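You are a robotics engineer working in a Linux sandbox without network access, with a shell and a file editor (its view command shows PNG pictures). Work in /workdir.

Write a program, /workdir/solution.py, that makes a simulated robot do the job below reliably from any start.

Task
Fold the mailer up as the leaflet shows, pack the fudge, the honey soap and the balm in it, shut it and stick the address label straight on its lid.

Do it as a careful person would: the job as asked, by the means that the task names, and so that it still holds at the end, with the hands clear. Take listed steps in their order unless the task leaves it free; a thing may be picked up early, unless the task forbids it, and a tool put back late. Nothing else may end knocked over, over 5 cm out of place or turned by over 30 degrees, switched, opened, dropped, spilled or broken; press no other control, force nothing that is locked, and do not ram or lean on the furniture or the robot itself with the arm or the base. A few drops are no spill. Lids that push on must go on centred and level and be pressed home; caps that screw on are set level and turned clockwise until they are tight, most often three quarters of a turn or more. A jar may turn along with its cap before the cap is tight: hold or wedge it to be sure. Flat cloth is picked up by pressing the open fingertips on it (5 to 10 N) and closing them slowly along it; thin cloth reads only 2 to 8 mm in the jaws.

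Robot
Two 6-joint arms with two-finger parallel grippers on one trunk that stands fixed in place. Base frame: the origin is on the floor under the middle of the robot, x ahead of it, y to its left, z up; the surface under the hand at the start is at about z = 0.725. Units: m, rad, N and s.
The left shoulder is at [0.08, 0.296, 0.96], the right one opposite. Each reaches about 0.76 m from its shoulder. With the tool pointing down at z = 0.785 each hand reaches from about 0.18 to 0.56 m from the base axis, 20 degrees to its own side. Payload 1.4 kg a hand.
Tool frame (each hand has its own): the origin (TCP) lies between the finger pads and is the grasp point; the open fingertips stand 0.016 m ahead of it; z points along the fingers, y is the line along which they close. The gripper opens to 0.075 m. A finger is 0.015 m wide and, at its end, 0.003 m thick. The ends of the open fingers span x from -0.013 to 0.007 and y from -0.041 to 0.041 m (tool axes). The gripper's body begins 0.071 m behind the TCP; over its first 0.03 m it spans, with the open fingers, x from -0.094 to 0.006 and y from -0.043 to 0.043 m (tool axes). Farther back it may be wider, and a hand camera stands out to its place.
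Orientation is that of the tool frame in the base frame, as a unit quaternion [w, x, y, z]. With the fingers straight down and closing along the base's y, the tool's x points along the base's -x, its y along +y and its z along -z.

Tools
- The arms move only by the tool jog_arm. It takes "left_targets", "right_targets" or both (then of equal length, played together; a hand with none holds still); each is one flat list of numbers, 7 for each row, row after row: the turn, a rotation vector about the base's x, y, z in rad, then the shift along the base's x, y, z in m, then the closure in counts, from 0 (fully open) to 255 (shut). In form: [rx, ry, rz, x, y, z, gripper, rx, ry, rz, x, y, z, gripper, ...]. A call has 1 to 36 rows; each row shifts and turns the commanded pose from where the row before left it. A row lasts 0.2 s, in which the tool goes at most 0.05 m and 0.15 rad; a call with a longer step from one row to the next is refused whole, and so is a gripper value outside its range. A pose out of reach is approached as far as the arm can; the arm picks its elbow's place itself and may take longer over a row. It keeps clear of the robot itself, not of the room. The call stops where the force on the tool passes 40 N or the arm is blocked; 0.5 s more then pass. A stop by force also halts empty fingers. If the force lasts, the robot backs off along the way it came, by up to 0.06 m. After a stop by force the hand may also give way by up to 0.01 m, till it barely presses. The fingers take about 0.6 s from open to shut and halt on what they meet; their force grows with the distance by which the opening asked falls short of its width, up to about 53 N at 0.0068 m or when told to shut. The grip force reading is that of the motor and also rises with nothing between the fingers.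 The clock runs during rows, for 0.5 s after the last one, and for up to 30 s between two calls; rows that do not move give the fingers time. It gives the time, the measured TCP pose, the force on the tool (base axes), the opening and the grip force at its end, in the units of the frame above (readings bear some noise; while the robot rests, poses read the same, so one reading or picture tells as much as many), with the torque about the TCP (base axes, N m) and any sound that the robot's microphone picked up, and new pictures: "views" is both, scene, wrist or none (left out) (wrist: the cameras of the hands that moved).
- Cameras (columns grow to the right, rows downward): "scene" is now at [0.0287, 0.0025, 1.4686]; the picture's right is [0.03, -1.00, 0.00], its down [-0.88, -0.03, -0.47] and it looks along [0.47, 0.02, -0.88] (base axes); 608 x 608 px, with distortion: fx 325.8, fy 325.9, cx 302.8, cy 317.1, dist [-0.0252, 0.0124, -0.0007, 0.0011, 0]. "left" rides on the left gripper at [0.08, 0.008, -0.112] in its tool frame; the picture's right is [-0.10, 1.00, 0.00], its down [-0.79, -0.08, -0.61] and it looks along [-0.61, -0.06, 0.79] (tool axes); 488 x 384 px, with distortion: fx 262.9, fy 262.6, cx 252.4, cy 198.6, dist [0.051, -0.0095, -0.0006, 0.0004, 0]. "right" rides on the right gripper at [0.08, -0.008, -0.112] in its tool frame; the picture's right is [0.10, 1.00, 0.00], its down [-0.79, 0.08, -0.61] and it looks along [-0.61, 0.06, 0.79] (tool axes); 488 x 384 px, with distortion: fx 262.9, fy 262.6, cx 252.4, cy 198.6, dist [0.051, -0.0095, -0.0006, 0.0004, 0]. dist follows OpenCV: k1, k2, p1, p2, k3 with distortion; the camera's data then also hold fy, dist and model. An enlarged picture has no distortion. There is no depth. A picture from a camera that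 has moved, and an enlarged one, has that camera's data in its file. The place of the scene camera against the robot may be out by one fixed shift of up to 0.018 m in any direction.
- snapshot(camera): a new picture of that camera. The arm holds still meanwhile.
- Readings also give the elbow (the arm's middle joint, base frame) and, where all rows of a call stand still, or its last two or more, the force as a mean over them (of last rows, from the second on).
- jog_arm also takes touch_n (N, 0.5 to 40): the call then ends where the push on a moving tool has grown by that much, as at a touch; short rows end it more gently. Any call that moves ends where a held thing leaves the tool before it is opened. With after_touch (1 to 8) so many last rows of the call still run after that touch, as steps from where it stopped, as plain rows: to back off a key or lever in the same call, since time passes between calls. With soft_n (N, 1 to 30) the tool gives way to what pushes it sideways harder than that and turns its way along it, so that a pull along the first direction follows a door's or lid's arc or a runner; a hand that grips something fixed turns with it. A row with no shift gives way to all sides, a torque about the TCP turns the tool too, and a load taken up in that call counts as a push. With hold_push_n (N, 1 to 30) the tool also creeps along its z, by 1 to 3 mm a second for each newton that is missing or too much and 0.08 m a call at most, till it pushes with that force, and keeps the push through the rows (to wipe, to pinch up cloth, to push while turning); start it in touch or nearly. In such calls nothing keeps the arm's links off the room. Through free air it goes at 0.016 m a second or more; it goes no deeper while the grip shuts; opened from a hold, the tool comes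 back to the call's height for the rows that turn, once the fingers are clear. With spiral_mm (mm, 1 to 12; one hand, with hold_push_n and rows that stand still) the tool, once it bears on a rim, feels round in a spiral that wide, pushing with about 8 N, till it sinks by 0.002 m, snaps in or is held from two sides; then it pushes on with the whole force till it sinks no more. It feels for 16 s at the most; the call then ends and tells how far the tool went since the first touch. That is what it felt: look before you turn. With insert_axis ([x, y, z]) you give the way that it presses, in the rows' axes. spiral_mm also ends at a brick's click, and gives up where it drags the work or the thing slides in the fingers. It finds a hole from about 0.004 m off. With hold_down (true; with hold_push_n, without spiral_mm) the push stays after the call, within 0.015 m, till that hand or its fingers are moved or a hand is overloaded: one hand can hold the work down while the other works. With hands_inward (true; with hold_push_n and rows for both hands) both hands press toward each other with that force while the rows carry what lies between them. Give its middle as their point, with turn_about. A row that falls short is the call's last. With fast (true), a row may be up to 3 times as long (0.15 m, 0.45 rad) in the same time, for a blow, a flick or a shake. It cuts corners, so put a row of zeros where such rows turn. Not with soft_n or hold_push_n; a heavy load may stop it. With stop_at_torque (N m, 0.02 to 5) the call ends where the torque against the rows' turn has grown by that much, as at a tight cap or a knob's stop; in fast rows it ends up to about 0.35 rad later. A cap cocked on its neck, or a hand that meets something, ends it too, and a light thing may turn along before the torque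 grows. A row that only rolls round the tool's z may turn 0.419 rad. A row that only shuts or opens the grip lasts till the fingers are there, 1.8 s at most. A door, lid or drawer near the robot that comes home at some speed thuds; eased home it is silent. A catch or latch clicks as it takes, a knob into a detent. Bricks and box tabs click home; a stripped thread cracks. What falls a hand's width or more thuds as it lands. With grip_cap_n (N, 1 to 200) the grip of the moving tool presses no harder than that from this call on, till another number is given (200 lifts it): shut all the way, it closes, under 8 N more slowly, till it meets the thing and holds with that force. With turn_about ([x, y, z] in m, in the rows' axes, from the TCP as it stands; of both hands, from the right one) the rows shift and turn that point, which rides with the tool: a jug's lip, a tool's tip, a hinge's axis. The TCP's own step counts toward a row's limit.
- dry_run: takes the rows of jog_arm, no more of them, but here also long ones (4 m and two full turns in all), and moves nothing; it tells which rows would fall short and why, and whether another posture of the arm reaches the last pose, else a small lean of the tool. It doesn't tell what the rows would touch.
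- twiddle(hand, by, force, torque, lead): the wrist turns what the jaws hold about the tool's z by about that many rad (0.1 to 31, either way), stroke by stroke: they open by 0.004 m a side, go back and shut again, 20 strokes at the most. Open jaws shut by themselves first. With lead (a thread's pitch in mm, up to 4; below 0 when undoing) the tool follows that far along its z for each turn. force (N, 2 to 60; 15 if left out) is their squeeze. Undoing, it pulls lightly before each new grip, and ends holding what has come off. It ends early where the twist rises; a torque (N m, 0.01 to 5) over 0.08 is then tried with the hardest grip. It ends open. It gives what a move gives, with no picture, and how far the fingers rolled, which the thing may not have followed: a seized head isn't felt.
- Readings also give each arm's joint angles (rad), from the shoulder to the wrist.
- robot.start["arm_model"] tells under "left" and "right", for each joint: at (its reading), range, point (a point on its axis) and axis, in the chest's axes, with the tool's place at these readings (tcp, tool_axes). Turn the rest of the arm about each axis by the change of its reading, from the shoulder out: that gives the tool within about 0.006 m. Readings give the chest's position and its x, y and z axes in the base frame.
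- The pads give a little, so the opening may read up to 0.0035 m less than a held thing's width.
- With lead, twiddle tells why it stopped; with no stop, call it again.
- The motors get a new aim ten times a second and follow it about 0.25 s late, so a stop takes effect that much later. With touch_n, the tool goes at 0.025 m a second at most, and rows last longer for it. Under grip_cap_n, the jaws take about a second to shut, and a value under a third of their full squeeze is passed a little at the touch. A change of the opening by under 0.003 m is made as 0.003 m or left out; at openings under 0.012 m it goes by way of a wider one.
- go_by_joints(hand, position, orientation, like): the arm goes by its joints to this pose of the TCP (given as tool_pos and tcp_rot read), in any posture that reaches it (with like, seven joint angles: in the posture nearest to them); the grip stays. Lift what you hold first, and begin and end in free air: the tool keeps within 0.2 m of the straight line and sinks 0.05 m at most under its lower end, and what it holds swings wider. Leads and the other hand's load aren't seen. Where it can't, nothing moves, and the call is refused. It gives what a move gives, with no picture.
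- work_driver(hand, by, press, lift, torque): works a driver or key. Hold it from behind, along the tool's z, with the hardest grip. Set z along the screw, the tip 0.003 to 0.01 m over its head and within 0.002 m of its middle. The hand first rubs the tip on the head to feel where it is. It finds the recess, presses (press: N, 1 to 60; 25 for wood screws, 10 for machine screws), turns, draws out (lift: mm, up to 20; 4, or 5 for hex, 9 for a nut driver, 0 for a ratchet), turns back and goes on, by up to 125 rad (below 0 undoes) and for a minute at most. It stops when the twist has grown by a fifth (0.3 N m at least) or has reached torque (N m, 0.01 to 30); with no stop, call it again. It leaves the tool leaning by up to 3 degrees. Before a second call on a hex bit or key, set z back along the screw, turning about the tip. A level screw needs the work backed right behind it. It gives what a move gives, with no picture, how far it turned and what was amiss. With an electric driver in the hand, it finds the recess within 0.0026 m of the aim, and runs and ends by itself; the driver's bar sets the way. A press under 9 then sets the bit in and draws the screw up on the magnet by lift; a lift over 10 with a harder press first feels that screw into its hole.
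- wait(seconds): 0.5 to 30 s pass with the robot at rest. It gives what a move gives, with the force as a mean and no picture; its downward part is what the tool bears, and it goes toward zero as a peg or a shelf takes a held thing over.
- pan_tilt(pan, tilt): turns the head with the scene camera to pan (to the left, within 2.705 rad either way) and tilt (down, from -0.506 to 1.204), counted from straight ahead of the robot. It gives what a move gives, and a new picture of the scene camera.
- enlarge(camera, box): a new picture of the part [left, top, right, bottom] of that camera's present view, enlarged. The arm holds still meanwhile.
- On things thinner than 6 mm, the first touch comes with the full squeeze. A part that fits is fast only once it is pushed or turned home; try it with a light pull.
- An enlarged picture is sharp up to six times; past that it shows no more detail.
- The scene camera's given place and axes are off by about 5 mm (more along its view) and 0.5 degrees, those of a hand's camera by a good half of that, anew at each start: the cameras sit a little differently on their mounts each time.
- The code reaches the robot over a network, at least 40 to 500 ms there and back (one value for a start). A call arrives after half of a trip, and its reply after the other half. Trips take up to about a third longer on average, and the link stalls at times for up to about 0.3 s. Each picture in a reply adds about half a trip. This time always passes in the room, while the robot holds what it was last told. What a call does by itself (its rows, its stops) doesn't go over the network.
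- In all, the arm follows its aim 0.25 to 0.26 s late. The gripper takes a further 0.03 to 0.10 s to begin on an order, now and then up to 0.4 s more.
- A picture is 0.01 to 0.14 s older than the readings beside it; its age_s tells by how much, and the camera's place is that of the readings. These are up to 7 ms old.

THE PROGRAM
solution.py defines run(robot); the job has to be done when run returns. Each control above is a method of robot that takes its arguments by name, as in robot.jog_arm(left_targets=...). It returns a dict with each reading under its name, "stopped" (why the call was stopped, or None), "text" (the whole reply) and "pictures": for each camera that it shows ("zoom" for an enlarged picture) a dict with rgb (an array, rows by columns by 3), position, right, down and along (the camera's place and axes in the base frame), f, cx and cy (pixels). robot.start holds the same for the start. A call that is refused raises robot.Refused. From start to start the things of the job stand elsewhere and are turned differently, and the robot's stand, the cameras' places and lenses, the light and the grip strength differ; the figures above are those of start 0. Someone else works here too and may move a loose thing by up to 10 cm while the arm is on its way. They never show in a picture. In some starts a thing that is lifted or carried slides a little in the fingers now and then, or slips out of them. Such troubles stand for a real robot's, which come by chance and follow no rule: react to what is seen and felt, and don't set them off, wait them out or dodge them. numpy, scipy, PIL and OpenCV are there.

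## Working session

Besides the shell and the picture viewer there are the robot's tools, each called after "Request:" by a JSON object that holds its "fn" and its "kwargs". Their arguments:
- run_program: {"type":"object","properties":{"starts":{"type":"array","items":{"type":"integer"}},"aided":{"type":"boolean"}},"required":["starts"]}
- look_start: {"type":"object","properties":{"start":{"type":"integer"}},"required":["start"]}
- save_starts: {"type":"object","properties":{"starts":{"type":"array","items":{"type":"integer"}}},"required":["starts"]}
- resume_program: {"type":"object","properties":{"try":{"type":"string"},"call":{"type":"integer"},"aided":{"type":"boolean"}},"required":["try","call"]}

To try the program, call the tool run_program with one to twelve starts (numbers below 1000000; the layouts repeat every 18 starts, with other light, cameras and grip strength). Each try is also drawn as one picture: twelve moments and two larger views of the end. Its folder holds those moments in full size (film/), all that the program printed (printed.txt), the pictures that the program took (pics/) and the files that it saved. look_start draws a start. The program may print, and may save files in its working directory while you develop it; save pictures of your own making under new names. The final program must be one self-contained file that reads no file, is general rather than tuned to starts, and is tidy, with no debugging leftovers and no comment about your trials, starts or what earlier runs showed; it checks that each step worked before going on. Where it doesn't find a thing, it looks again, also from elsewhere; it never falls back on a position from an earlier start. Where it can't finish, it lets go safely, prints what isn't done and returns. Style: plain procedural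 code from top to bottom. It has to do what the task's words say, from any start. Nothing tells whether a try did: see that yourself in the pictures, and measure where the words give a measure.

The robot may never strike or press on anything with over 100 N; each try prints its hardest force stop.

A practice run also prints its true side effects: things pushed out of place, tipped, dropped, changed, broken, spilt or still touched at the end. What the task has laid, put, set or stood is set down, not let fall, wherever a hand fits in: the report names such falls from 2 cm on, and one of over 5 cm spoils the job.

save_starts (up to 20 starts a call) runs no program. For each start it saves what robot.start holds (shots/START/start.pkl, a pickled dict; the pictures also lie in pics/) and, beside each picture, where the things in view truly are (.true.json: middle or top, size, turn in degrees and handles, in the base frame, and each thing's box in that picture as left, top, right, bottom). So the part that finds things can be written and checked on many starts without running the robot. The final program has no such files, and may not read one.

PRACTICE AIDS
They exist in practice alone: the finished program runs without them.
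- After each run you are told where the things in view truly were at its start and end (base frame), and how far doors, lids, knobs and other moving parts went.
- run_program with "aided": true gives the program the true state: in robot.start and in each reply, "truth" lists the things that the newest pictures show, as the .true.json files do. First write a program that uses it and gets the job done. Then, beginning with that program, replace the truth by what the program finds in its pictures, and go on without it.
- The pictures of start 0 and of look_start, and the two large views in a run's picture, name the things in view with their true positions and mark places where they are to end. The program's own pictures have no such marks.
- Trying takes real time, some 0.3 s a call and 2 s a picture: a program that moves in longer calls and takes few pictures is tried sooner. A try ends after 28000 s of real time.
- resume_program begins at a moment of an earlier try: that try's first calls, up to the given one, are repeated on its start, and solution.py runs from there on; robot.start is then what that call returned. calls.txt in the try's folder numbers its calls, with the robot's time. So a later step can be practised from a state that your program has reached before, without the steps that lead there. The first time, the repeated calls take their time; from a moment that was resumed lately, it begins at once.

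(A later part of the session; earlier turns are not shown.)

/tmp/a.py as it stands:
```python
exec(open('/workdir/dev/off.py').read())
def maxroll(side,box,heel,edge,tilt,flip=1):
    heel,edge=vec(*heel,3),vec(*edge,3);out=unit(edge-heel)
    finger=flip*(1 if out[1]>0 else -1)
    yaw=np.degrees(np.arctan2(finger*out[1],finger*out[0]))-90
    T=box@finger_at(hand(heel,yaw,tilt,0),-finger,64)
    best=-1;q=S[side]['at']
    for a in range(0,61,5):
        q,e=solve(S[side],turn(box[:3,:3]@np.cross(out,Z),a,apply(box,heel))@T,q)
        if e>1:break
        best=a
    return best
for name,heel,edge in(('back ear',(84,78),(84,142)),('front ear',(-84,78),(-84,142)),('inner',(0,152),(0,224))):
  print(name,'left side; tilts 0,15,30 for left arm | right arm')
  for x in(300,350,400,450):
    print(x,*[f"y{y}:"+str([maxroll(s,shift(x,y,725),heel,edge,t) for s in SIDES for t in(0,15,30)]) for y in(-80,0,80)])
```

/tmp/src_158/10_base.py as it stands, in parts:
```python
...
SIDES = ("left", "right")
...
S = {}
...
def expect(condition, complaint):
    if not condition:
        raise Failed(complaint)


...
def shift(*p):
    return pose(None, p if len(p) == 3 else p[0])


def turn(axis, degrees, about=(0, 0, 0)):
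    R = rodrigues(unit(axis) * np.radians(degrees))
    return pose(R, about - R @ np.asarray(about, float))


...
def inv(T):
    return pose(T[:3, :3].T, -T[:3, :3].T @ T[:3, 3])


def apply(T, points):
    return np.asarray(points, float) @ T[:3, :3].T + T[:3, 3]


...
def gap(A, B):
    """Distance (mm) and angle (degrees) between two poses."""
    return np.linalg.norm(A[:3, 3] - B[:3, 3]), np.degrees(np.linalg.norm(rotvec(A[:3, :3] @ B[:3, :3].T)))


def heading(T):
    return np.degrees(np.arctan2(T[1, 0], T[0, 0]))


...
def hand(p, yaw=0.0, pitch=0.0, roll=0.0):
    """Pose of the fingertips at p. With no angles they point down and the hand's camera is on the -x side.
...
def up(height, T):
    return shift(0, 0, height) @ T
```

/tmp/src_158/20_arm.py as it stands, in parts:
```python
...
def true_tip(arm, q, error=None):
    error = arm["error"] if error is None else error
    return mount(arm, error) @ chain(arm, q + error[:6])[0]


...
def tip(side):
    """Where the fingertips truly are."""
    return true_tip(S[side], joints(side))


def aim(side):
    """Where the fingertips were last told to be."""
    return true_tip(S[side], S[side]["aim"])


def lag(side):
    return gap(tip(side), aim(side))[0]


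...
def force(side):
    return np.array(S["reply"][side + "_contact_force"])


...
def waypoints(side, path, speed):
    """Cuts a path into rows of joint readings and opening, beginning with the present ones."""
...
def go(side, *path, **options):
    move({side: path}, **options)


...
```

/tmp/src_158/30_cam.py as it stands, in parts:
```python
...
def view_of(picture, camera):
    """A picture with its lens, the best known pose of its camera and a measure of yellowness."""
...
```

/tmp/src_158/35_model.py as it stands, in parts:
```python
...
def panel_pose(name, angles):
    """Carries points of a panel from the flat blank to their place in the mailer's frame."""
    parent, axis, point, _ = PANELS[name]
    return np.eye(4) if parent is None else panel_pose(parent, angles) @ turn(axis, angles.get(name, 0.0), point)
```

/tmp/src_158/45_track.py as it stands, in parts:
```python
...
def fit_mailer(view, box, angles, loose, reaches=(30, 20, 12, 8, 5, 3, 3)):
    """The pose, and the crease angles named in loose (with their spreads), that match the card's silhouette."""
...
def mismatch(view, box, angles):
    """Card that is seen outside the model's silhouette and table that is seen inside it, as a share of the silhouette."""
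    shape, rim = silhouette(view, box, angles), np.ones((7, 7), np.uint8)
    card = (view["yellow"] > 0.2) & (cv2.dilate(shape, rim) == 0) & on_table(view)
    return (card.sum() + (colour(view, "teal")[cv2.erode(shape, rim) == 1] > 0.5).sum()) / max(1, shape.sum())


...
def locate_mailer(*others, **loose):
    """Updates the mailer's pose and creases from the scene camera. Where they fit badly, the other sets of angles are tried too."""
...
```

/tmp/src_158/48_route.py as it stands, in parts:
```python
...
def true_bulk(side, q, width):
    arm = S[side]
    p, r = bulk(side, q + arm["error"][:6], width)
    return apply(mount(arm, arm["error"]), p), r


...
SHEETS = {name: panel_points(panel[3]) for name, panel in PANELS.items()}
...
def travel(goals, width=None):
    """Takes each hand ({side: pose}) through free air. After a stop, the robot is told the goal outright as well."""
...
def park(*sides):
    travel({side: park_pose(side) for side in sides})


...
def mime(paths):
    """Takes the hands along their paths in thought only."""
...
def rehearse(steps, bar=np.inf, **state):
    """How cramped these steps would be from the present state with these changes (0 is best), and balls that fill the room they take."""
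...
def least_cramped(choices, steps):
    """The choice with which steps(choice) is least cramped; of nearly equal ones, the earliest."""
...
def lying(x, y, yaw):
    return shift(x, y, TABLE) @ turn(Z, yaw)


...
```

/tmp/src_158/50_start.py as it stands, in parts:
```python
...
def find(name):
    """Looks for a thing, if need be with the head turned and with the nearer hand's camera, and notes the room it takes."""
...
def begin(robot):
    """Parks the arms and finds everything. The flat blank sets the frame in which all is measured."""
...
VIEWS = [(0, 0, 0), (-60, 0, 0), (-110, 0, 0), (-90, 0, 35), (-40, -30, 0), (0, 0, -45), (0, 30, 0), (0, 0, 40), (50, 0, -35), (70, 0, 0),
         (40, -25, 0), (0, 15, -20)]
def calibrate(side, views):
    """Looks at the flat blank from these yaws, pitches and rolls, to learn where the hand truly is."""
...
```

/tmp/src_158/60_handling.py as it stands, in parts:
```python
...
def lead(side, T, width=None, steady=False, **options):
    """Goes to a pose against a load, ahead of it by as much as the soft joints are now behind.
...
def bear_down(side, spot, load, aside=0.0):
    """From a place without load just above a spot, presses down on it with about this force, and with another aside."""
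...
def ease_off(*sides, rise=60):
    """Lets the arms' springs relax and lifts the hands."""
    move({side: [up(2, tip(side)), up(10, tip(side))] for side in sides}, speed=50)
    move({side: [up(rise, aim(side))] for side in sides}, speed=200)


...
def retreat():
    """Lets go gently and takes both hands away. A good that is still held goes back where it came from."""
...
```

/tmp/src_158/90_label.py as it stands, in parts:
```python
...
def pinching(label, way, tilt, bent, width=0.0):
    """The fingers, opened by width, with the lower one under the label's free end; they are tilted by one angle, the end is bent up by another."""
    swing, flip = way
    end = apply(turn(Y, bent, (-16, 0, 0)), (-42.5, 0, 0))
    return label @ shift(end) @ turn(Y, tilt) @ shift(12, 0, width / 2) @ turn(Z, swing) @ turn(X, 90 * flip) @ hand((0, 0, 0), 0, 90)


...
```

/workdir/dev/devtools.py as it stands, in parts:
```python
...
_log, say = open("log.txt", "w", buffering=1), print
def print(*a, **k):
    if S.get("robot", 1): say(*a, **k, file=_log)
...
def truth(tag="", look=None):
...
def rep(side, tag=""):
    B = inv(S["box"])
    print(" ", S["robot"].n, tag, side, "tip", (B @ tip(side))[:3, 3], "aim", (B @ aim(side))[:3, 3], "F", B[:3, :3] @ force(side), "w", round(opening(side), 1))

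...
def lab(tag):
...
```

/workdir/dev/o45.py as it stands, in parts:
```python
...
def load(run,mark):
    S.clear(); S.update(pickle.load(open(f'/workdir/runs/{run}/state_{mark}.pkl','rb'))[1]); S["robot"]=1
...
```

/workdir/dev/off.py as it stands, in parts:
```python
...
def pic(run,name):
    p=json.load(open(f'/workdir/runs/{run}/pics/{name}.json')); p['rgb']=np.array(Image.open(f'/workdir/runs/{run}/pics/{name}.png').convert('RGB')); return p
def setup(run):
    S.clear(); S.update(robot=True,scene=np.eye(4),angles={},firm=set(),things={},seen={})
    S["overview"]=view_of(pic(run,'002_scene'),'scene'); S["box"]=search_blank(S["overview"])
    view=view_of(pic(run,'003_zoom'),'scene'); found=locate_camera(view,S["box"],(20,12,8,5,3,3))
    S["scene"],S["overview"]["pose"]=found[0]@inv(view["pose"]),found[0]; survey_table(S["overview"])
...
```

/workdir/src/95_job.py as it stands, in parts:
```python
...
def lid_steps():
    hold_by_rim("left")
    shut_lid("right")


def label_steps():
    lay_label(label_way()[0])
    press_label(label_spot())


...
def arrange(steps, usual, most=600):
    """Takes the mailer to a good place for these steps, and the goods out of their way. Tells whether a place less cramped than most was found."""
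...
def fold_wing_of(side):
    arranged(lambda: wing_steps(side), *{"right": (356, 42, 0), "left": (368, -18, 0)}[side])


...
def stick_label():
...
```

```bash
cd /workdir && cat > dev/o60.py <<'E'
exec(open('/workdir/dev/off.py').read())
import time
run='160_start121'
setup(run)
n,st=pickle.load(open(f'/workdir/runs/{run}/state_lwing.pkl','rb'))
S.update(st); S["robot"]=True
def joints(side): return S[side]["aim"]
def move(paths,speed=150.,settle=0,**o):
    for side,path in paths.items():
        rows=waypoints(side,path,speed)
        W=apply(S["box"]@panel_pose(side+" wing",S["angles"]),SHEETS[side+" wing"]); tr=cKDTree(W)
        best=(999,)
        for r in rows:
            p,rad=true_bulk(side,r[:6],r[6]); d=tr.query(p)[0]-rad; best=min(best,(round(d.min(),1),int(d.argmin()),tuple(np.round(apply(inv(S["box"]),true_tip(S[side],r[:6])[:3,3])))))
        S[side]["aim"],S[side]["width"]=rows[-1][:6],rows[-1][6]
        print('  move',side,len(rows),best)
def expect_grip(*a): pass
def look_at_mailer(*a,**k): pass
_move=move
def move(paths,**o):
    return mime(paths) if not S["robot"] else _move(paths,**o)
_c=carry_tray
def carry_tray(side,pitch,goal):
    if S["robot"]: print('carry',side,pitch)
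    _c(side,pitch,goal)
goal=lying(395.2,-10.6,8)
ways=[(s,p) for s in SIDES for p in (30,22 if "tuck" in S["firm"] else 8)]
print(S["firm"],S["angles"])
carry_tray(*least_cramped(ways, lambda way: carry_tray(*way, goal)), goal)
S["box"]=lying(405.2,-13.5,7.6);S["angles"]["lid"]=-6.
carry_tray(*least_cramped(ways, lambda way: carry_tray(*way, goal)), goal)
for name in ('678_zoom','688_zoom','697_zoom'):
    view=view_of(pic(run,name),'scene')
    box={'678_zoom':lying(395.5,43.3,.4),'688_zoom':lying(405.2,-13.5,7.6),'697_zoom':lying(408.7,-17.7,8.6)}[name]
    for w in (96.,85.,78.,70.):
        a={**S["angles"],"left wing":w}
        b,a=fit_mailer(view,box,a,{n:8. for n,x in a.items() if x and n not in S["firm"]})
        print(name,w,round(mismatch(view,b,a),4),{k:round(a[k]) for k in ("lid","left wing","right wing")})
E
python dev/o60.py 2>&1 | cut -c1-260
```

```text
{'back', 'left front ear', 'right top', 'right back ear', 'right outer', 'right front ear', 'tuck', 'left back ear', 'left top', 'left inner', 'right inner', 'left outer', 'front'} {'left wing': np.float64(99.01588482818642), 'back': 90.0, 'lid': np.float64(-1
carry left 22
  move left 11 (np.float64(42.1), 27, (np.float64(-19.0), np.float64(126.0), np.float64(153.0)))
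  move left 6 (np.float64(1.9), 11, (np.float64(-33.0), np.float64(89.0), np.float64(42.0)))
  move left 3 (np.float64(1.9), 11, (np.float64(-33.0), np.float64(89.0), np.float64(42.0)))
  move left 7 (np.float64(-1.7), 11, (np.float64(-36.0), np.float64(74.0), np.float64(50.0)))
  move left 2 (np.float64(1.9), 11, (np.float64(-33.0), np.float64(89.0), np.float64(42.0)))
  move left 3 (np.float64(1.9), 11, (np.float64(-33.0), np.float64(89.0), np.float64(42.0)))
  move left 4 (np.float64(1.9), 11, (np.float64(-33.0), np.float64(89.0), np.float64(42.0)))
  move left 13 (np.float64(36.4), 29, (np.float64(-33.0), np.float64(118.0), np.float64(119.0)))
carry left 22
  move left 13 (np.float64(31.3), 27, (np.float64(-10.0), np.float64(123.0), np.float64(152.0)))
  move left 6 (np.float64(0.8), 11, (np.float64(-33.0), np.float64(89.0), np.float64(42.0)))
  move left 3 (np.float64(0.8), 11, (np.float64(-33.0), np.float64(89.0), np.float64(42.0)))
  move left 4 (np.float64(0.8), 11, (np.float64(-33.0), np.float64(89.0), np.float64(42.0)))
  move left 2 (np.float64(0.8), 11, (np.float64(-33.0), np.float64(89.0), np.float64(42.0)))
  move left 3 (np.float64(0.8), 11, (np.float64(-33.0), np.float64(89.0), np.float64(42.0)))
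  move left 4 (np.float64(0.8), 11, (np.float64(-33.0), np.float64(89.0), np.float64(42.0)))
  move left 13 (np.float64(31.8), 29, (np.float64(-33.0), np.float64(118.0), np.float64(119.0)))
678_zoom 96.0 0.0005 {'lid': -11, 'left wing': 99, 'right wing': 93}
678_zoom 85.0 0.0005 {'lid': -11, 'left wing': 99, 'right wing': 93}
678_zoom 78.0 0.0203 {'lid': -11, 'left wing': 78, 'right wing': 93}
678_zoom 70.0 0.0302 {'lid': -11, 'left wing': 70, 'right wing': 93}
688_zoom 96.0 0.0004 {'lid': -6, 'left wing': 96, 'right wing': 99}
688_zoom 85.0 0.0004 {'lid': -6, 'left wing': 93, 'right wing': 99}
688_zoom 78.0 0.0065 {'lid': -6, 'left wing': 81, 'right wing': 99}
688_zoom 70.0 0.0065 {'lid': -6, 'left wing': 81, 'right wing': 99}
697_zoom 96.0 0.0038 {'lid': -6, 'left wing': 96, 'right wing': 99}
697_zoom 85.0 0.0003 {'lid': -6, 'left wing': 84, 'right wing': 99}
697_zoom 78.0 0.0003 {'lid': -6, 'left wing': 83, 'right wing': 99}
697_zoom 70.0 0.0003 {'lid': -6, 'left wing': 83, 'right wing': 99}
```

```bash
cd /workdir && cat > dev/o61.py <<'E'
import re,glob,numpy as np
for r in sorted(glob.glob('/workdir/runs/157_*')+glob.glob('/workdir/runs/160_*')):
    t=open(r+'/log.txt').read()
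    t=t[t.find('   rim L'):]; t=t[:t.find('held R')] if 'held R' in t else t[:3000]
    L=[np.linalg.norm(np.array(a.split(),float)-np.array(b.split(),float)) for a,b in re.findall(r'\d R \[([^\]]*)\] aim\[([^\]]*)\]',t)]
    print(r[14:],' '.join('%d'%x for x in L[:18]))
E
python dev/o61.py; cat >> dev/o60.py <<'E'
for box in ((395.5,43.3,.4),(405.2,-13.5,7.6)):
    S["box"]=lying(*box)
    for s in SIDES:
        for p in (34,30,26,22):
            print(box,s,p,round(rehearse(lambda: _c(s,p,goal))[0],1))
E
python dev/o60.py 2>&1 | tail -16; grep -h "^  place" runs/160_*/log.txt | wc -l
```

```text
157_start85 1 5 9 10 8 4 1 3 1 3 7 7 6 6 8 8
157_start86 2 3 8 10 9 4 3 6 2 0 3 6 7 8 9 9
157_start87 3 5 9 11 8 4 2 6 2 3 6 9 4 3 4 4
157_start88 1 5 9 10 8 3 2 8 3 1 6 10 6 7 7 7
157_start89 3 5 9 12 10 5 2 4 2 2 4 6 6 5 5 5
157_start90 2 3 8 10 9 5 2 8 1 1 5 6 5 6 8 7
157_start91 2 4 8 9 8 4 2 5 3 2 4 6 5 8 7 5
157_start92 3 3 8 10 9 5 2 7 2 1 3 6 6 6 6 5
157_start93 2 5 7 9 8 3 3 5 2 1 6 7 4 5 9 16 1 2
157_start94 1 5 9 10 7 3 3 7 1 2 5 5 4 8 7 7
157_start95 2 4 8 11 9 3 3 4 3 0 5 7 5 7 5 5
157_start96 3 6 8 11 9 4 3 5 1 4 7 8 6 9 8 6
160_start120 2 6 10 11 10 5 2 1 2 0 4 7 5 6 7 9
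160_start121 2 3 11 31 41 66
160_start122 0 5 10 12 11 4 2 1 1 1 3 5 7 9 10 10
160_start123 1 4 9 9 7 1 1 2 4 2 5 8 5 6 8 8
160_start124 2 7 9 10 8 2 2 1 0 2 6 7 5 6 7 8
160_start125 1 5 8 11 11 5 2 1 1 0 3 6 5 4 4 5
160_start126 2 5 9 10 7 4 1 2 4 2 3 5 4 7 8 8
160_start127 2 4 10 12 10 4 1 2 2 1 3 6 6 7 7 8
160_start206 3 4 9 11 9 5 2 2 2 0 5 7 6 7 7 8
160_start207 3 5 9 10 9 3 1 1 2 1 4 7 6 8 11 10
(395.5, 43.3, 0.4) left 34 46.6
(395.5, 43.3, 0.4) left 30 5.1
(395.5, 43.3, 0.4) left 26 0.0
(395.5, 43.3, 0.4) left 22 0.0
(395.5, 43.3, 0.4) right 34 0.0
(395.5, 43.3, 0.4) right 30 0.0
(395.5, 43.3, 0.4) right 26 0.0
(395.5, 43.3, 0.4) right 22 0.0
(405.2, -13.5, 7.6) left 34 46.6
(405.2, -13.5, 7.6) left 30 5.1
(405.2, -13.5, 7.6) left 26 0.0
(405.2, -13.5, 7.6) left 22 0.0
(405.2, -13.5, 7.6) right 34 0.0
(405.2, -13.5, 7.6) right 30 0.0
(405.2, -13.5, 7.6) right 26 0.0
(405.2, -13.5, 7.6) right 22 0.0
51
```

```bash
cd /workdir && dev/e.sh <<'E'
rep('''    ways = [(side, pitch) for side in SIDES if f"{side} inner" in S["firm"] for pitch in (30, 22 if "tuck" in S["firm"] else 8)]''',
'''    pitches = (30,) if S["angles"].get("right wing", 0) > 60 else (30, 24 if "tuck" in S["firm"] else 8)
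    ways = [(side, pitch) for pitch in pitches for side in SIDES if f"{side} inner" in S["firm"]]''')
rep('''        if best[0] > 0.004:''','''        if best[0] > 0.002:''') if False else None
rep('''            if best[0] > 0.004:''','''            if best[0] > 0.002:''')
rep('''force(side)[2] < 13, "the lid has jammed")''','''(force(side)[2] < 13 and lag(side) < 22), "the lid has jammed")''')
rep('''    for side in away:
        go(side, tip(side), speed=40)
''','''    if away:
        move({side: [tip(side)] for side in away}, speed=40)
    for side in away:
''')
cut('def shut():','def stick_label():','''def open_wings():
    """The wings that would not go in between the side walls."""
    if S["angles"]["lid"] > 15:
        return []
    locate_mailer(*[{f"{side} wing": 78.0} for side in SIDES])
    return [side for side in SIDES if S["angles"][f"{side} wing"] < 88]


def shut():
    """Shuts the lid in a place where the label can be laid on it. A wing that has sprung open is folded anew first."""
    for side in open_wings():
        fold_wing_of(side)
    if not arrange(lambda: (lid_steps(), label_steps()), (368, -18, 0), most=40):
        arrange(lid_steps, (368, -18, 0))
    expect(S["tries"] > 2 or not open_wings(), "a wing has opened")
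    lid_steps()


''')
E
grep -n "def shut()" -A12 src/95_job.py | cut -c1-150; cat dev/e.sh dev/build.py | cut -c1-200; cat src/50_start.py | cut -c1-190; grep -n "^def find" -A32 src/78_pack.py | cut -c1-190
```

```text
151:def shut():
152-    """Shuts the lid in a place where the label can be laid on it. A wing that has sprung open is folded anew first."""
153-    for side in open_wings():
154-        fold_wing_of(side)
155-    if not arrange(lambda: (lid_steps(), label_steps()), (368, -18, 0), most=40):
156-        arrange(lid_steps, (368, -18, 0))
157-    expect(S["tries"] > 2 or not open_wings(), "a wing has opened")
158-    lid_steps()
159-
160-
161-def stick_label():
162-    spot = label_on_lid() if S["tries"] else None
163-    if spot is None:
#!/bin/bash
# e.sh < edits : runs an edit script
(echo "import sys; sys.path.insert(0,'/workdir/dev'); from ed import *"; cat) | python -
#!/usr/bin/env python3
"""build.py EXPERIMENT [RUN MARK]  -> solution.py"""
import os,sys,glob,pickle,zlib,base64
src=''.join(open(f).read() for f in sorted(glob.glob('/workdir/src/*.py')))
FINAL=sys.argv[1]=='final'
if FINAL: src=''.join(l for l in src.splitlines(True) if not l.rstrip().endswith('#D'))
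else: src+=open('/workdir/dev/devtools.py').read()
if len(sys.argv)>2:
    B=[]
    for run,mark in zip(sys.argv[2::2],sys.argv[3::2]):
        d=glob.glob(f'/workdir/runs/{run}*')[0]
        b=open(f'{d}/state_{mark}.pkl','rb').read();B.append(base64.b64encode(zlib.compress(b)));print('resume',d.split('/')[-1],'call',pickle.loads(b)[0])
    src+='STATE=%r\n'%B
if not FINAL: src+='V=%s\n'%os.environ.get('V','None')+open(f'/workdir/dev/{sys.argv[1]}.py').read()
compile(src,'s','exec')
open('/workdir/solution.py','w').write(src)
import symtable, builtins
def undefined(src):
    top=symtable.symtable(src,'s','exec'); known={s.get_name() for s in top.get_symbols() if s.is_assigned() or s.is_imported() or s.is_namespace()}|set(dir(builtins))|{'STATE'}
    def walk(t):
        for s in t.get_symbols():
            if s.is_global() and s.is_referenced() and s.get_name() not in known: print('UNDEFINED',s.get_name(),'in',t.get_name())
        for c in t.get_children(): walk(c)
    walk(top)
undefined(src)

if FINAL:
    import re
    for n in re.findall(r'^(?:def )?([A-Za-z_]+)(?:\(| =)',src,re.M):
        if n!='run' and len(re.findall(r'\b'+n+r'\b',src))<2: print('UNUSED',n)


# ---------------------------------------------------------------- getting ready

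def find(name):
    """Looks for a thing, if need be with the head turned and with the nearer hand's camera, and notes the room it takes."""
    side = "right" if name == "label" else "left"
    T = spot_thing(snapshot("scene"), name)
    for x, y, z, yaw, pitch, pan in ((180, 600, 1060, 30, 35, 0.3), (430, 330, 930, 0, 0, -0.2), (280, 340, 930, 30, 0, 0.5)):
        if T is None:
            travel({side: hand((x, SIGN[side] * y, z), SIGN[side] * yaw, pitch)})
            T = spot_thing(turned_head(SIGN[side] * pan), name)
            turned_head(0)
        if T is None:
            T = spot_thing(snapshot(side), name)
    expect(T is not None, f"the {name} was not found")
    quality, closer = fit_thing(close_up(apply(T, shape_of(name)), 20), name, T, (4, 2, 1, 0.4))
    T = closer if quality > 0.5 else T
    if name == "label":
        T = T @ turn(Z, wrap(heading(T), 180) - heading(T))
        S["things"].update(feeder=block(T @ shift(39, 0, 0), 116, 120, 75), label=block(T @ shift(-30, 0, 66), 25, 60, 9))
    else:
        S["things"][name] = block(T, *GOODS[name][:2], 18)
    S["seen"][name] = T
    print("   found", name, T[:2, 3], round(heading(T)), round(quality, 2))  #D
    return T


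def turned_head(pan):
    S["reply"] = S["robot"].pan_tilt(pan=S["head"][0] + pan, tilt=S["head"][1])
    return view_of(S["reply"]["pictures"]["scene"], "scene")


def begin(robot):
    """Parks the arms and finds everything. The flat blank sets the frame in which all is measured."""
    S.update(robot=robot, reply=robot.start, head=robot.start["head pan, tilt"], scene=np.eye(4), angles={}, firm=set(), things={}, seen={},
             rows=36, clicks=0, inside=set(), way=None, **{side: read_arm(robot.start, side) for side in SIDES})
    move({side: [(park_pose(side), 0.0)] for side in SIDES}, speed=220)
    for _ in range(3):
        S["overview"] = snapshot("scene")
        S["box"] = search_blank(S["overview"])
        if S["box"] is not None:
            view = close_up(apply(S["box"], edge_points(RIM)[0]), 15)
            if found := locate_camera(view, S["box"], (20, 12, 8, 5, 3, 3)):
                break
    else:
        raise Failed("the flat mailer was not found")
    S["scene"], S["overview"]["pose"] = found[0] @ inv(view["pose"]), found[0]
    survey_table(S["overview"])
    for name in (*GOODS, "label"):
        find(name)


VIEWS = [(0, 0, 0), (-60, 0, 0), (-110, 0, 0), (-90, 0, 35), (-40, -30, 0), (0, 0, -45), (0, 30, 0), (0, 0, 40), (50, 0, -35), (70, 0, 0),
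         (40, -25, 0), (0, 15, -20)]


def calibrate(side, views):
    """Looks at the flat blank from these yaws, pitches and rolls, to learn where the hand truly is."""
    arm, sign = S[side], SIGN[side]
    tree, blank, known = cKDTree(np.vstack(list(S["things"].values()))), S["box"], (list(arm["views"]), arm["error"])
    for yaw, pitch, roll in views:
        eye = hand((0, 0, 0), sign * yaw, pitch, sign * roll) @ arm["eye"]
        for (u, v), far in itertools.product(((20, 30), (110, 40), (0, 110), (-30, 0)), (260, 300, 220, 340)):
            T = pose(eye, apply(S["box"], (u, sign * v, 0)) - far * eye[:3, :3] @ unit((0, -0.25, 1))) @ inv(arm["eye"])
            q = posture(side, T) if T[2, 3] > TABLE + 100 else None
            if q is not None and ease(side, q) > 4 and room(side, q, 0.0, tree) > 35:
                travel({side: T}, 0.0)
                view = snapshot(side)
                if found := locate_camera(view, S["box"]):
                    arm["views"].append((view["joints"], *found))
                    fit_arm(side)
                break
    print(side, len(arm["views"]), np.round(np.degrees(arm["error"][:9]), 2), np.round(arm["error"][9:12], 1), np.round(arm["error"][15:], 1))  #D
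    park(side)
    locate_mailer()
    print("   blank", np.round(gap(blank, S["box"]), 1))  #D
    if max(gap(blank, S["box"])) > 3:
        arm["views"], arm["error"] = known
        raise Failed("the mailer has been moved")
    S["box"] = blank
    expect(len(arm["views"]) >= 4, f"the {side} hand's camera did not make out the mailer")
```

```bash
cd /workdir && for r in runs/157_* runs/160_*; do awk '/SEEN/{s=$0} /   rim L/{print s; exit}' $r/log.txt | grep -o 'lw=.*' | tr '\n' ';'; done; echo; cat dev/a.py; sed -n 20,38p dev/devtools.py | cut -c1-200; sed -n 117,135p dev/devtools.py | cut -c1-200
dev/e.sh <<'E'
cut('def take_label():','        width = min(70.0,','''def draw_label_out(label, home):
    """Slides a label that has slipped back onto the feeder out again under a fingertip, to where it was."""
    def sliding(angles):
        spot = hand(apply(label, (15, 0, 0)), *angles)
        end = home @ inv(label) @ spot
        travel({"right": up(60, spot)}, 0.0)
        go("right", up(5, spot), settle=1)
        bear_down("right", spot, 5)
        go("right", end @ inv(spot) @ aim("right"), speed=30, settle=1)
        go("right", shift((end - tip("right"))[:3, 3] * (1, 1, 0)) @ aim("right"), speed=30, settle=1)
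        ease_off("right")

    sliding(least_cramped(list(itertools.product((0, 30, -30, 60), (10, 25, -5))), sliding))
    park("right")


def take_label():
    """Bends up the end that stands out from the feeder, pinches it and peels the label off."""
    before = None
    if S["fed"] is not None:
        label = up(75, find("label"))
        print("   slipped", (inv(S["fed"]) @ label)[:3, 3], heading(inv(S["fed"]) @ label))  #D
        if (inv(S["fed"]) @ label)[0, 3] > 8 and gap(S["fed"], label)[0] < 50:
            draw_label_out(label, S["fed"])
    for _ in range(4):
        label, (way, tilt) = up(75, find("label")), label_way()
''')
rep('''    G = pinching(label, way, tilt, 0)
''','''    G, S["fed"] = pinching(label, way, tilt, 0), label if S["fed"] is None else S["fed"]
''')
rep('''    lab("shut")  #D
''','''    lab("shut")  #D
    expect_grip("right", 0, 2.5, "label")
''')
rep('inside=set(), way=None,','inside=set(), way=None, fed=None,')
E
cat > dev/l1.py <<'E'
def label_way(): return (30, 1), 45
def tilt_on_lid(way): return 0
def stress(kind):
    label, (way, tilt) = up(75, find("label")), label_way()
    S["fed"] = label
    if kind == "push":
        draw_label_out(label, label @ shift(29, 0, 0) @ turn(Z, 7)); lab("shut"); return
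    if kind == "shallow": label = label @ shift(-6, 0, 0)
    width = min(70.0, (18 + 30 * np.sin(np.radians(tilt))) / np.cos(np.radians(tilt)))
    travel({"right": up(50, shift(-28 * label[:3, 0]) @ pinching(label, way, tilt, 0))}, width)
    G = pinching(label, way, tilt, 0)
    go("right", shift(-28 * label[:3, 0]) @ G, G, speed=60, settle=1)
    lead("right", G, settle=1)
    lab("around")
    bent = tilt + 20 * (kind == "over")
    bending = [pinching(label, way, tilt, b, width) for b in np.linspace(0, bent, 4)]
    go("right", up(-8, bending[0]), *bending, speed=40)
    lab("bent")
    if kind == "late": go("right", pinching(label, way, tilt, bent, width - 16), speed=20); lab("late")
    if kind == "early": go("right", width - 16, speed=20); lab("early")
    go("right", (pinching(label, way, tilt, bent), 0.0), speed=20, settle=3, grip_cap_n=200)
    lab("shut")
    go("right", *[up(rise, pinching(label, way, tilt, tilt)) for rise in (55, 75)], speed=40, settle=1)
    lab("lifted")
def run(robot):
    robot = dev_robot(robot)
    begin(robot)
    calibrate("right", VIEWS[::2] + VIEWS[1:4:2])
    kind = ("push", "over", "late", "early", "shallow", "push")[int(abs(robot.start["right_tool_pos"][0]) * 1e4) % 6]
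    say("KIND", kind)
    stress(kind)
    t = S["robot"].truth["address label"]
    say("after", t["centre"], t["tilt"])
    if t["centre"][2] < 0.81 and t["centre"][2] > 0.79:
        retreat()
        take_label()
        t = S["robot"].truth["address label"]
        say("retaken", t["centre"], t["tilt"])
    return
E
sed -n 1,19p dev/devtools.py | cut -c1-200
```

```text
lw=99 l=-11 rw=95;lw=95 l=-13 rw=93;lw=100 l=-13 rw=94;lw=100 l=-15 rw=100;lw=99 l=-12 rw=98;lw=98 l=-14 rw=98;lw=99 l=-14 rw=93;lw=99 l=-14 rw=93;lw=100 l=-15 rw=94;lw=99 l=-13 rw=98;lw=99 l=-13 rw=92;lw=99 l=-14 rw=93;lw=100 l=-12 rw=99;lw=99 l=-6 rw=99;lw=99 l=-12 rw=95;lw=101 l=-11 rw=99;lw=96 l=-12 rw=99;lw=98 l=-13 rw=94;lw=98 l=-14 rw=93;lw=100 l=-13 rw=95;lw=100 l=-11 rw=94;lw=99 l=-14 rw=94;
def run(robot):
    robot = Counting(robot, 0)
    robot.truth.update({t["name"]: t for t in robot.start.get("truth", [])})
    begin(robot)
    drive(None, *(V or ()))
            if name in ("jog_arm", "wait"):
                for line in out["text"].split("\n"):
                    if not re.match(r"t:|left[_ ]|right[_ ]|chest|head pan|stops so far|stopped|truth|picture", line) and line.strip(): print("   [note]", self.n, line[:160])
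            return out
        return f
def mark(name):
    st = {k: v for k, v in S.items() if k != "robot"}
    st["reply"] = {k: v for k, v in st["reply"].items() if k != "pictures"}
    st["later"], st["busy"] = (st.get(k, np.zeros((0, 4)))[::7].astype(np.float16).astype(np.float32) for k in ("later", "busy"))
    st["overview"] = dict(st["overview"], rgb=np.zeros((608, 608, 0)), yellow=None, purple=None, green=None, teal=None, white=None)
    pickle.dump((S["robot"].n, st), open(f"state_{name}.pkl", "wb"))
    print("MARK", name, "call", S["robot"].n, "t", S["reply"]["t"])
def restore(robot):
    n, st = min((pickle.loads(zlib.decompress(base64.b64decode(b))) for b in STATE),
                key=lambda s: np.abs(np.subtract(s[1]["reply"]["left_joint angles"], robot.start["left_joint angles"])).sum() + abs(s[1]["reply"]["t"] - robot.start["t"]))
    S.clear(); S.update(st); S["robot"] = Counting(robot, n)
    S.setdefault("things", {}); S.setdefault("firm", set()); S.setdefault("inside", {n for n in GOODS if n not in S["things"]})
    for sd in SIDES: S[sd].setdefault("load", []); S[sd].setdefault("lost", False)
SHORT = {"front wall": "F", "back wall": "B", "lid": "L", "tuck flap": "T", "front ear": "fe", "back ear": "be", "outer wall": "o", "wall top": "t", "inner wall": "i", "lid wing": "w"}
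        except (Failed, S["robot"].Refused) as why:
            print("FAILED", name, why); say("GAVE UP", name, str(why)[:100]); truth(look=True); photo("failed_" + name)
            if tries > 1:
                with contextlib.suppress(Failed, S["robot"].Refused): retreat()
            return
        S["at"] = name; print("cpu", round(time.process_time() - t0, 1), end=" "); mark(name)
    say("ALL DONE")


# ---------------------------------------------------------------- DEV ONLY
import pickle, base64, zlib, traceback, time
DEBUG, WHY, LOOK = 1, [], False
np.set_printoptions(precision=1, suppress=True, linewidth=220)
_log, say = open("log.txt", "w", buffering=1), print
def print(*a, **k):
    if S.get("robot", 1): say(*a, **k, file=_log)
class Counting:
    def __init__(self, robot, n): self.r, self.n, self.start, self.Refused, self.truth = robot, n, robot.start, robot.Refused, {}
    def __getattr__(self, name):
        def f(**kw):
            self.n += 1
            out = getattr(self.r, name)(**kw)
            if out.get("truth"): self.truth.update({t["name"]: t for t in out["truth"]}); self.fresh = {t["name"]: t for t in out["truth"]}
            if out.get("stopped"): print("   [stop]", self.n, str(out["stopped"])[:150])
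            for k, v in out.items():
                if "out of reach" in k: print("   [SHORT]", self.n, k[:5], v[:150])
```

```bash
cd /workdir && sed -i 's/    robot = dev_robot(robot)/    robot = Counting(robot, 0); robot.truth.update({t["name"]: t for t in robot.start.get("truth", [])})/' dev/l1.py && sed -i 's/    calibrate("right", VIEWS\[::2\] + VIEWS\[1:4:2\])/    calibrate("right", VIEWS)/' dev/l1.py && python dev/build.py l1
```

```text
(no output)
```

Request:
{"fn": "run_program", "kwargs": {"starts": [1005,1023,1041,1059,1077,1095,1113,1131,1149,1167,1185,1203], "aided": true}}

```text
start 1005: the program ran to its end; ended at 57 s after 47 calls; force stops 0; side effects: hp label is still touched; picture: runs/161_start1005/film.png
truly, at the start (base frame, m): mailer middle [0.299, 0.044, 0.726], turned -106.0 degrees; fudge middle [0.525, 0.278, 0.734], turned -86.0 degrees; mailer inside top [0.303, 0.043, 0.728], turned -106.0 degrees; honey soap middle [0.402, 0.307, 0.734], turned -36.0 degrees; balm middle [0.206, 0.425, 0.734], turned 22.0 degrees; address label middle [0.301, -0.318, 0.8], turned -57.0 degrees; mailer right outer wall middle [0.264, -0.076, 0.726], turned to -0.0 degrees (shut 90.0, open 0.0); mailer right wall top middle [0.254, -0.11, 0.726], turned to 0.0 degrees (shut 90.0, open 0.0); mailer right front ear middle [0.184, -0.042, 0.726], turned to -0.0 degrees (shut 90.0, open 0.0); mailer right back ear middle [0.35, -0.09, 0.726], turned to 0.0 degrees (shut 90.0, open 0.0); mailer right inner wall middle [0.245, -0.142, 0.726], turned to 0.0 degrees (shut 90.0, open 0.0); mailer front wall middle [0.215, 0.068, 0.726], turned to 0.0 degrees (shut 90.0, open 0.0); mailer back wall middle [0.384, 0.02,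 0.726], turned to -0.0 degrees (shut 90.0, open 0.0); mailer left inner wall middle [0.353, 0.231, 0.726], turned to 0.0 degrees (shut 90.0, open 0.0); mailer left wall top middle [0.343, 0.198, 0.726], turned to 0.0 degrees (shut 90.0, open 0.0); mailer left outer wall middle [0.334, 0.164, 0.726], turned to -0.0 degrees (shut 90.0, open 0.0)
truly, at the end (base frame, m): mailer middle [0.299, 0.044, 0.726], turned -106.0 degrees; fudge middle [0.525, 0.278, 0.734], turned -86.0 degrees; mailer inside top [0.303, 0.043, 0.728], turned -106.0 degrees; honey soap middle [0.402, 0.307, 0.734], turned -36.0 degrees; balm middle [0.206, 0.425, 0.734], turned 22.0 degrees; address label middle [0.297, -0.323, 0.861], turned -57.0 degrees; label feeder middle [0.335, -0.296, 0.762], turned -57.0 degrees; mailer right inner wall middle [0.245, -0.142, 0.726], turned to 0.0 degrees (shut 90.0, open 0.0); mailer right wall top middle [0.254, -0.11, 0.726], turned to 0.0 degrees (shut 90.0, open 0.0); mailer right back ear middle [0.35, -0.09, 0.726], turned to 0.0 degrees (shut 90.0, open 0.0); mailer right outer wall middle [0.264, -0.076, 0.726], turned to -0.0 degrees (shut 90.0, open 0.0); mailer right lid wing middle [0.437, -0.106, 0.726], turned to 0.0 degrees (shut 90.0, open 0.0); mailer right front ear middle [0.184, -0.042, 0.726], turned to -0.0 degrees (shut 90.0, open 0.0); mailer left inner wall middle [0.353, 0.231, 0.726], turned to 0.0 degrees (shut 90.0, open 0.0); mailer left wall top middle [0.343, 0.198, 0.726], turned to 0.0 degrees (shut 90.0, open 0.0); mailer left front ear middle [0.248, 0.179, 0.726], turned to -0.0 degrees (shut 90.0, open 0.0)
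truly, parts that move: mailer right outer wall turns from 90 (shut) to 0 (open) degrees: -0 at the start, -0 to -0 on the way, -0 at the end; mailer right wall top turns from 90 (shut) to 0 (open) degrees: 0 at the start, 0 to 0 on the way, 0 at the end; mailer right front ear turns from 90 (shut) to 0 (open) degrees: -0 at the start, -0 to -0 on the way, -0 at the end; mailer right back ear turns from 90 (shut) to 0 (open) degrees: 0 at the start, 0 to 0 on the way, 0 at the end; mailer right inner wall turns from 90 (shut) to 0 (open) degrees: 0 at the start, 0 to 0 on the way, 0 at the end; mailer front wall turns from 90 (shut) to 0 (open) degrees: 0 at the start, 0 to 0 on the way, 0 at the end; mailer back wall turns from 90 (shut) to 0 (open) degrees: -0 at the start, -0 to -0 on the way, -0 at the end; mailer left inner wall turns from 90 (shut) to 0 (open) degrees: 0 at the start, 0 to 0 on the way, 0 at the end
KIND late
after [0.297, -0.323, 0.861] 49

start 1023: the program ran to its end; ended at 58 s after 45 calls; force stops 0; side effects: hp label is still touched; picture: runs/161_start1023/film.png
truly, at the start (base frame, m): mailer middle [0.299, 0.044, 0.726], turned -106.0 degrees; fudge middle [0.525, 0.278, 0.734], turned -86.0 degrees; mailer inside top [0.303, 0.043, 0.728], turned -106.0 degrees; honey soap middle [0.402, 0.307, 0.734], turned -36.0 degrees; balm middle [0.206, 0.425, 0.734], turned 22.0 degrees; address label middle [0.301, -0.318, 0.8], turned -57.0 degrees; mailer right outer wall middle [0.264, -0.076, 0.726], turned to -0.0 degrees (shut 90.0, open 0.0); mailer left inner wall middle [0.353, 0.231, 0.726], turned to 0.0 degrees (shut 90.0, open 0.0); mailer right wall top middle [0.254, -0.11, 0.726], turned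 to 0.0 degrees (shut 90.0, open 0.0); mailer right front ear middle [0.184, -0.042, 0.726], turned to -0.0 degrees (shut 90.0, open 0.0); mailer right back ear middle [0.35, -0.09, 0.726], turned to 0.0 degrees (shut 90.0, open 0.0); mailer left wall top middle [0.343, 0.198, 0.726], turned to 0.0 degrees (shut 90.0, open 0.0); mailer right inner wall middle [0.245, -0.142, 0.726], turned to 0.0 degrees (shut 90.0, open 0.0); mailer front wall middle [0.215, 0.068, 0.726], turned to 0.0 degrees (shut 90.0, open 0.0); mailer back wall middle [0.384, 0.02, 0.726], turned to -0.0 degrees (shut 90.0, open 0.0); mailer left outer wall middle [0.334, 0.164, 0.726], turned to -0.0 degrees (shut 90.0, open 0.0)
truly, at the end (base frame, m): mailer middle [0.299, 0.044, 0.726], turned -106.0 degrees; fudge middle [0.525, 0.278, 0.734], turned -86.0 degrees; mailer inside top [0.303, 0.043, 0.728], turned -106.0 degrees; honey soap middle [0.402, 0.307, 0.734], turned -36.0 degrees; balm middle [0.206, 0.425, 0.734], turned 22.0 degrees; address label middle [0.295, -0.325, 0.859], turned -57.0 degrees; label feeder middle [0.335, -0.296, 0.762], turned -57.0 degrees; mailer right inner wall middle [0.245, -0.142, 0.726], turned to 0.0 degrees (shut 90.0, open 0.0); mailer right wall top middle [0.254, -0.11, 0.726], turned to 0.0 degrees (shut 90.0, open 0.0); mailer right back ear middle [0.35, -0.09, 0.726], turned to 0.0 degrees (shut 90.0, open 0.0); mailer right outer wall middle [0.264, -0.076, 0.726], turned to -0.0 degrees (shut 90.0, open 0.0); mailer right lid wing middle [0.437, -0.106, 0.726], turned to 0.0 degrees (shut 90.0, open 0.0); mailer right front ear middle [0.184, -0.042, 0.726], turned to -0.0 degrees (shut 90.0, open 0.0); mailer left inner wall middle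 [0.353, 0.231, 0.726], turned to 0.0 degrees (shut 90.0, open 0.0); mailer left wall top middle [0.343, 0.198, 0.726], turned to 0.0 degrees (shut 90.0, open 0.0); mailer left front ear middle [0.248, 0.179, 0.726], turned to -0.0 degrees (shut 90.0, open 0.0)
truly, parts that move: mailer right outer wall turns from 90 (shut) to 0 (open) degrees: -0 at the start, -0 to -0 on the way, -0 at the end; mailer left inner wall turns from 90 (shut) to 0 (open) degrees: 0 at the start, 0 to 0 on the way, 0 at the end; mailer right wall top turns from 90 (shut) to 0 (open) degrees: 0 at the start, 0 to 0 on the way, 0 at the end; mailer right front ear turns from 90 (shut) to 0 (open) degrees: -0 at the start, -0 to -0 on the way, -0 at the end; mailer right back ear turns from 90 (shut) to 0 (open) degrees: 0 at the start, 0 to 0 on the way, 0 at the end; mailer left wall top turns from 90 (shut) to 0 (open) degrees: 0 at the start, 0 to 0 on the way, 0 at the end; mailer right inner wall turns from 90 (shut) to 0 (open) degrees: 0 at the start, 0 to 0 on the way, 0 at the end; mailer front wall turns from 90 (shut) to 0 (open) degrees: 0 at the start, 0 to 0 on the way, 0 at the end
KIND shallow
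after [0.295, -0.325, 0.859] 49

start 1041: the program ran to its end; ended at 63 s after 45 calls; force stops 0; side effects: hp label is still touched; picture: runs/161_start1041/film.png
truly, at the start (base frame, m): mailer middle [0.299, 0.044, 0.726], turned -106.0 degrees; fudge middle [0.525, 0.278, 0.734], turned -86.0 degrees; mailer inside top [0.303, 0.043, 0.728], turned -106.0 degrees; honey soap middle [0.402, 0.307, 0.734], turned -36.0 degrees; balm middle [0.206, 0.425, 0.734], turned 22.0 degrees; address label middle [0.301, -0.318, 0.8], turned -57.0 degrees; mailer right outer wall middle [0.264, -0.076, 0.726], turned to -0.0 degrees (shut 90.0, open 0.0); mailer front wall middle [0.215, 0.068, 0.726], turned to 0.0 degrees (shut 90.0, open 0.0); mailer right front ear middle [0.184, -0.042, 0.726], turned to -0.0 degrees (shut 90.0, open 0.0); mailer right wall top middle [0.254, -0.11, 0.726], turned to 0.0 degrees (shut 90.0, open 0.0); mailer back wall middle [0.384, 0.02, 0.726], turned to -0.0 degrees (shut 90.0, open 0.0); mailer right back ear middle [0.35, -0.09, 0.726], turned to 0.0 degrees (shut 90.0, open 0.0); mailer right inner wall middle [0.245, -0.142, 0.726], turned to 0.0 degrees (shut 90.0, open 0.0); mailer left outer wall middle [0.334, 0.164, 0.726], turned to -0.0 degrees (shut 90.0, open 0.0); mailer left front ear middle [0.248, 0.179, 0.726], turned to -0.0 degrees (shut 90.0, open 0.0); mailer lid middle [0.466, -0.004, 0.726], turned to -0.0 degrees (shut 90.0, open 0.0)
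truly, at the end (base frame, m): mailer middle [0.299, 0.044, 0.726], turned -106.0 degrees; fudge middle [0.525, 0.278, 0.734], turned -86.0 degrees; mailer inside top [0.303, 0.043, 0.728], turned -106.0 degrees; honey soap middle [0.402, 0.307, 0.734], turned -36.0 degrees; balm middle [0.206, 0.425, 0.734], turned 22.0 degrees; address label middle [0.293, -0.324, 0.858], turned -57.0 degrees; label feeder middle [0.335, -0.296, 0.762], turned -57.0 degrees; mailer right inner wall middle [0.245, -0.142, 0.726], turned to 0.0 degrees (shut 90.0, open 0.0); mailer right wall top middle [0.254, -0.11, 0.726], turned to 0.0 degrees (shut 90.0, open 0.0); mailer right back ear middle [0.35, -0.09, 0.726], turned to 0.0 degrees (shut 90.0, open 0.0); mailer right outer wall middle [0.264, -0.076, 0.726], turned to -0.0 degrees (shut 90.0, open 0.0); mailer right lid wing middle [0.437, -0.106, 0.726], turned to 0.0 degrees (shut 90.0, open 0.0); mailer right front ear middle [0.184, -0.042, 0.726], turned to -0.0 degrees (shut 90.0, open 0.0); mailer left inner wall middle [0.353, 0.231, 0.726], turned to 0.0 degrees (shut 90.0, open 0.0); mailer left wall top middle [0.343, 0.198, 0.726], turned to 0.0 degrees (shut 90.0, open 0.0); mailer left front ear middle [0.248, 0.179, 0.726], turned to -0.0 degrees (shut 90.0, open 0.0)
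truly, parts that move: mailer right outer wall turns from 90 (shut) to 0 (open) degrees: -0 at the start, -0 to -0 on the way, -0 at the end; mailer front wall turns from 90 (shut) to 0 (open) degrees: 0 at the start, 0 to 0 on the way, 0 at the end; mailer right front ear turns from 90 (shut) to 0 (open) degrees: -0 at the start, -0 to -0 on the way, -0 at the end; mailer right wall top turns from 90 (shut) to 0 (open) degrees: 0 at the start, 0 to 0 on the way, 0 at the end; mailer back wall turns from 90 (shut) to 0 (open) degrees: -0 at the start, -0 to -0 on the way, -0 at the end; mailer right back ear turns from 90 (shut) to 0 (open) degrees: 0 at the start, 0 to 0 on the way, 0 at the end; mailer right inner wall turns from 90 (shut) to 0 (open) degrees: 0 at the start, 0 to 0 on the way, 0 at the end; mailer left outer wall turns from 90 (shut) to 0 (open) degrees: -0 at the start, -0 to -0 on the way, -0 at the end
KIND shallow
after [0.293, -0.324, 0.858] 49

start 1059: the program ran to its end; ended at 71 s after 47 calls; force stops 0; side effects: hp label is still touched; picture: runs/161_start1059/film.png
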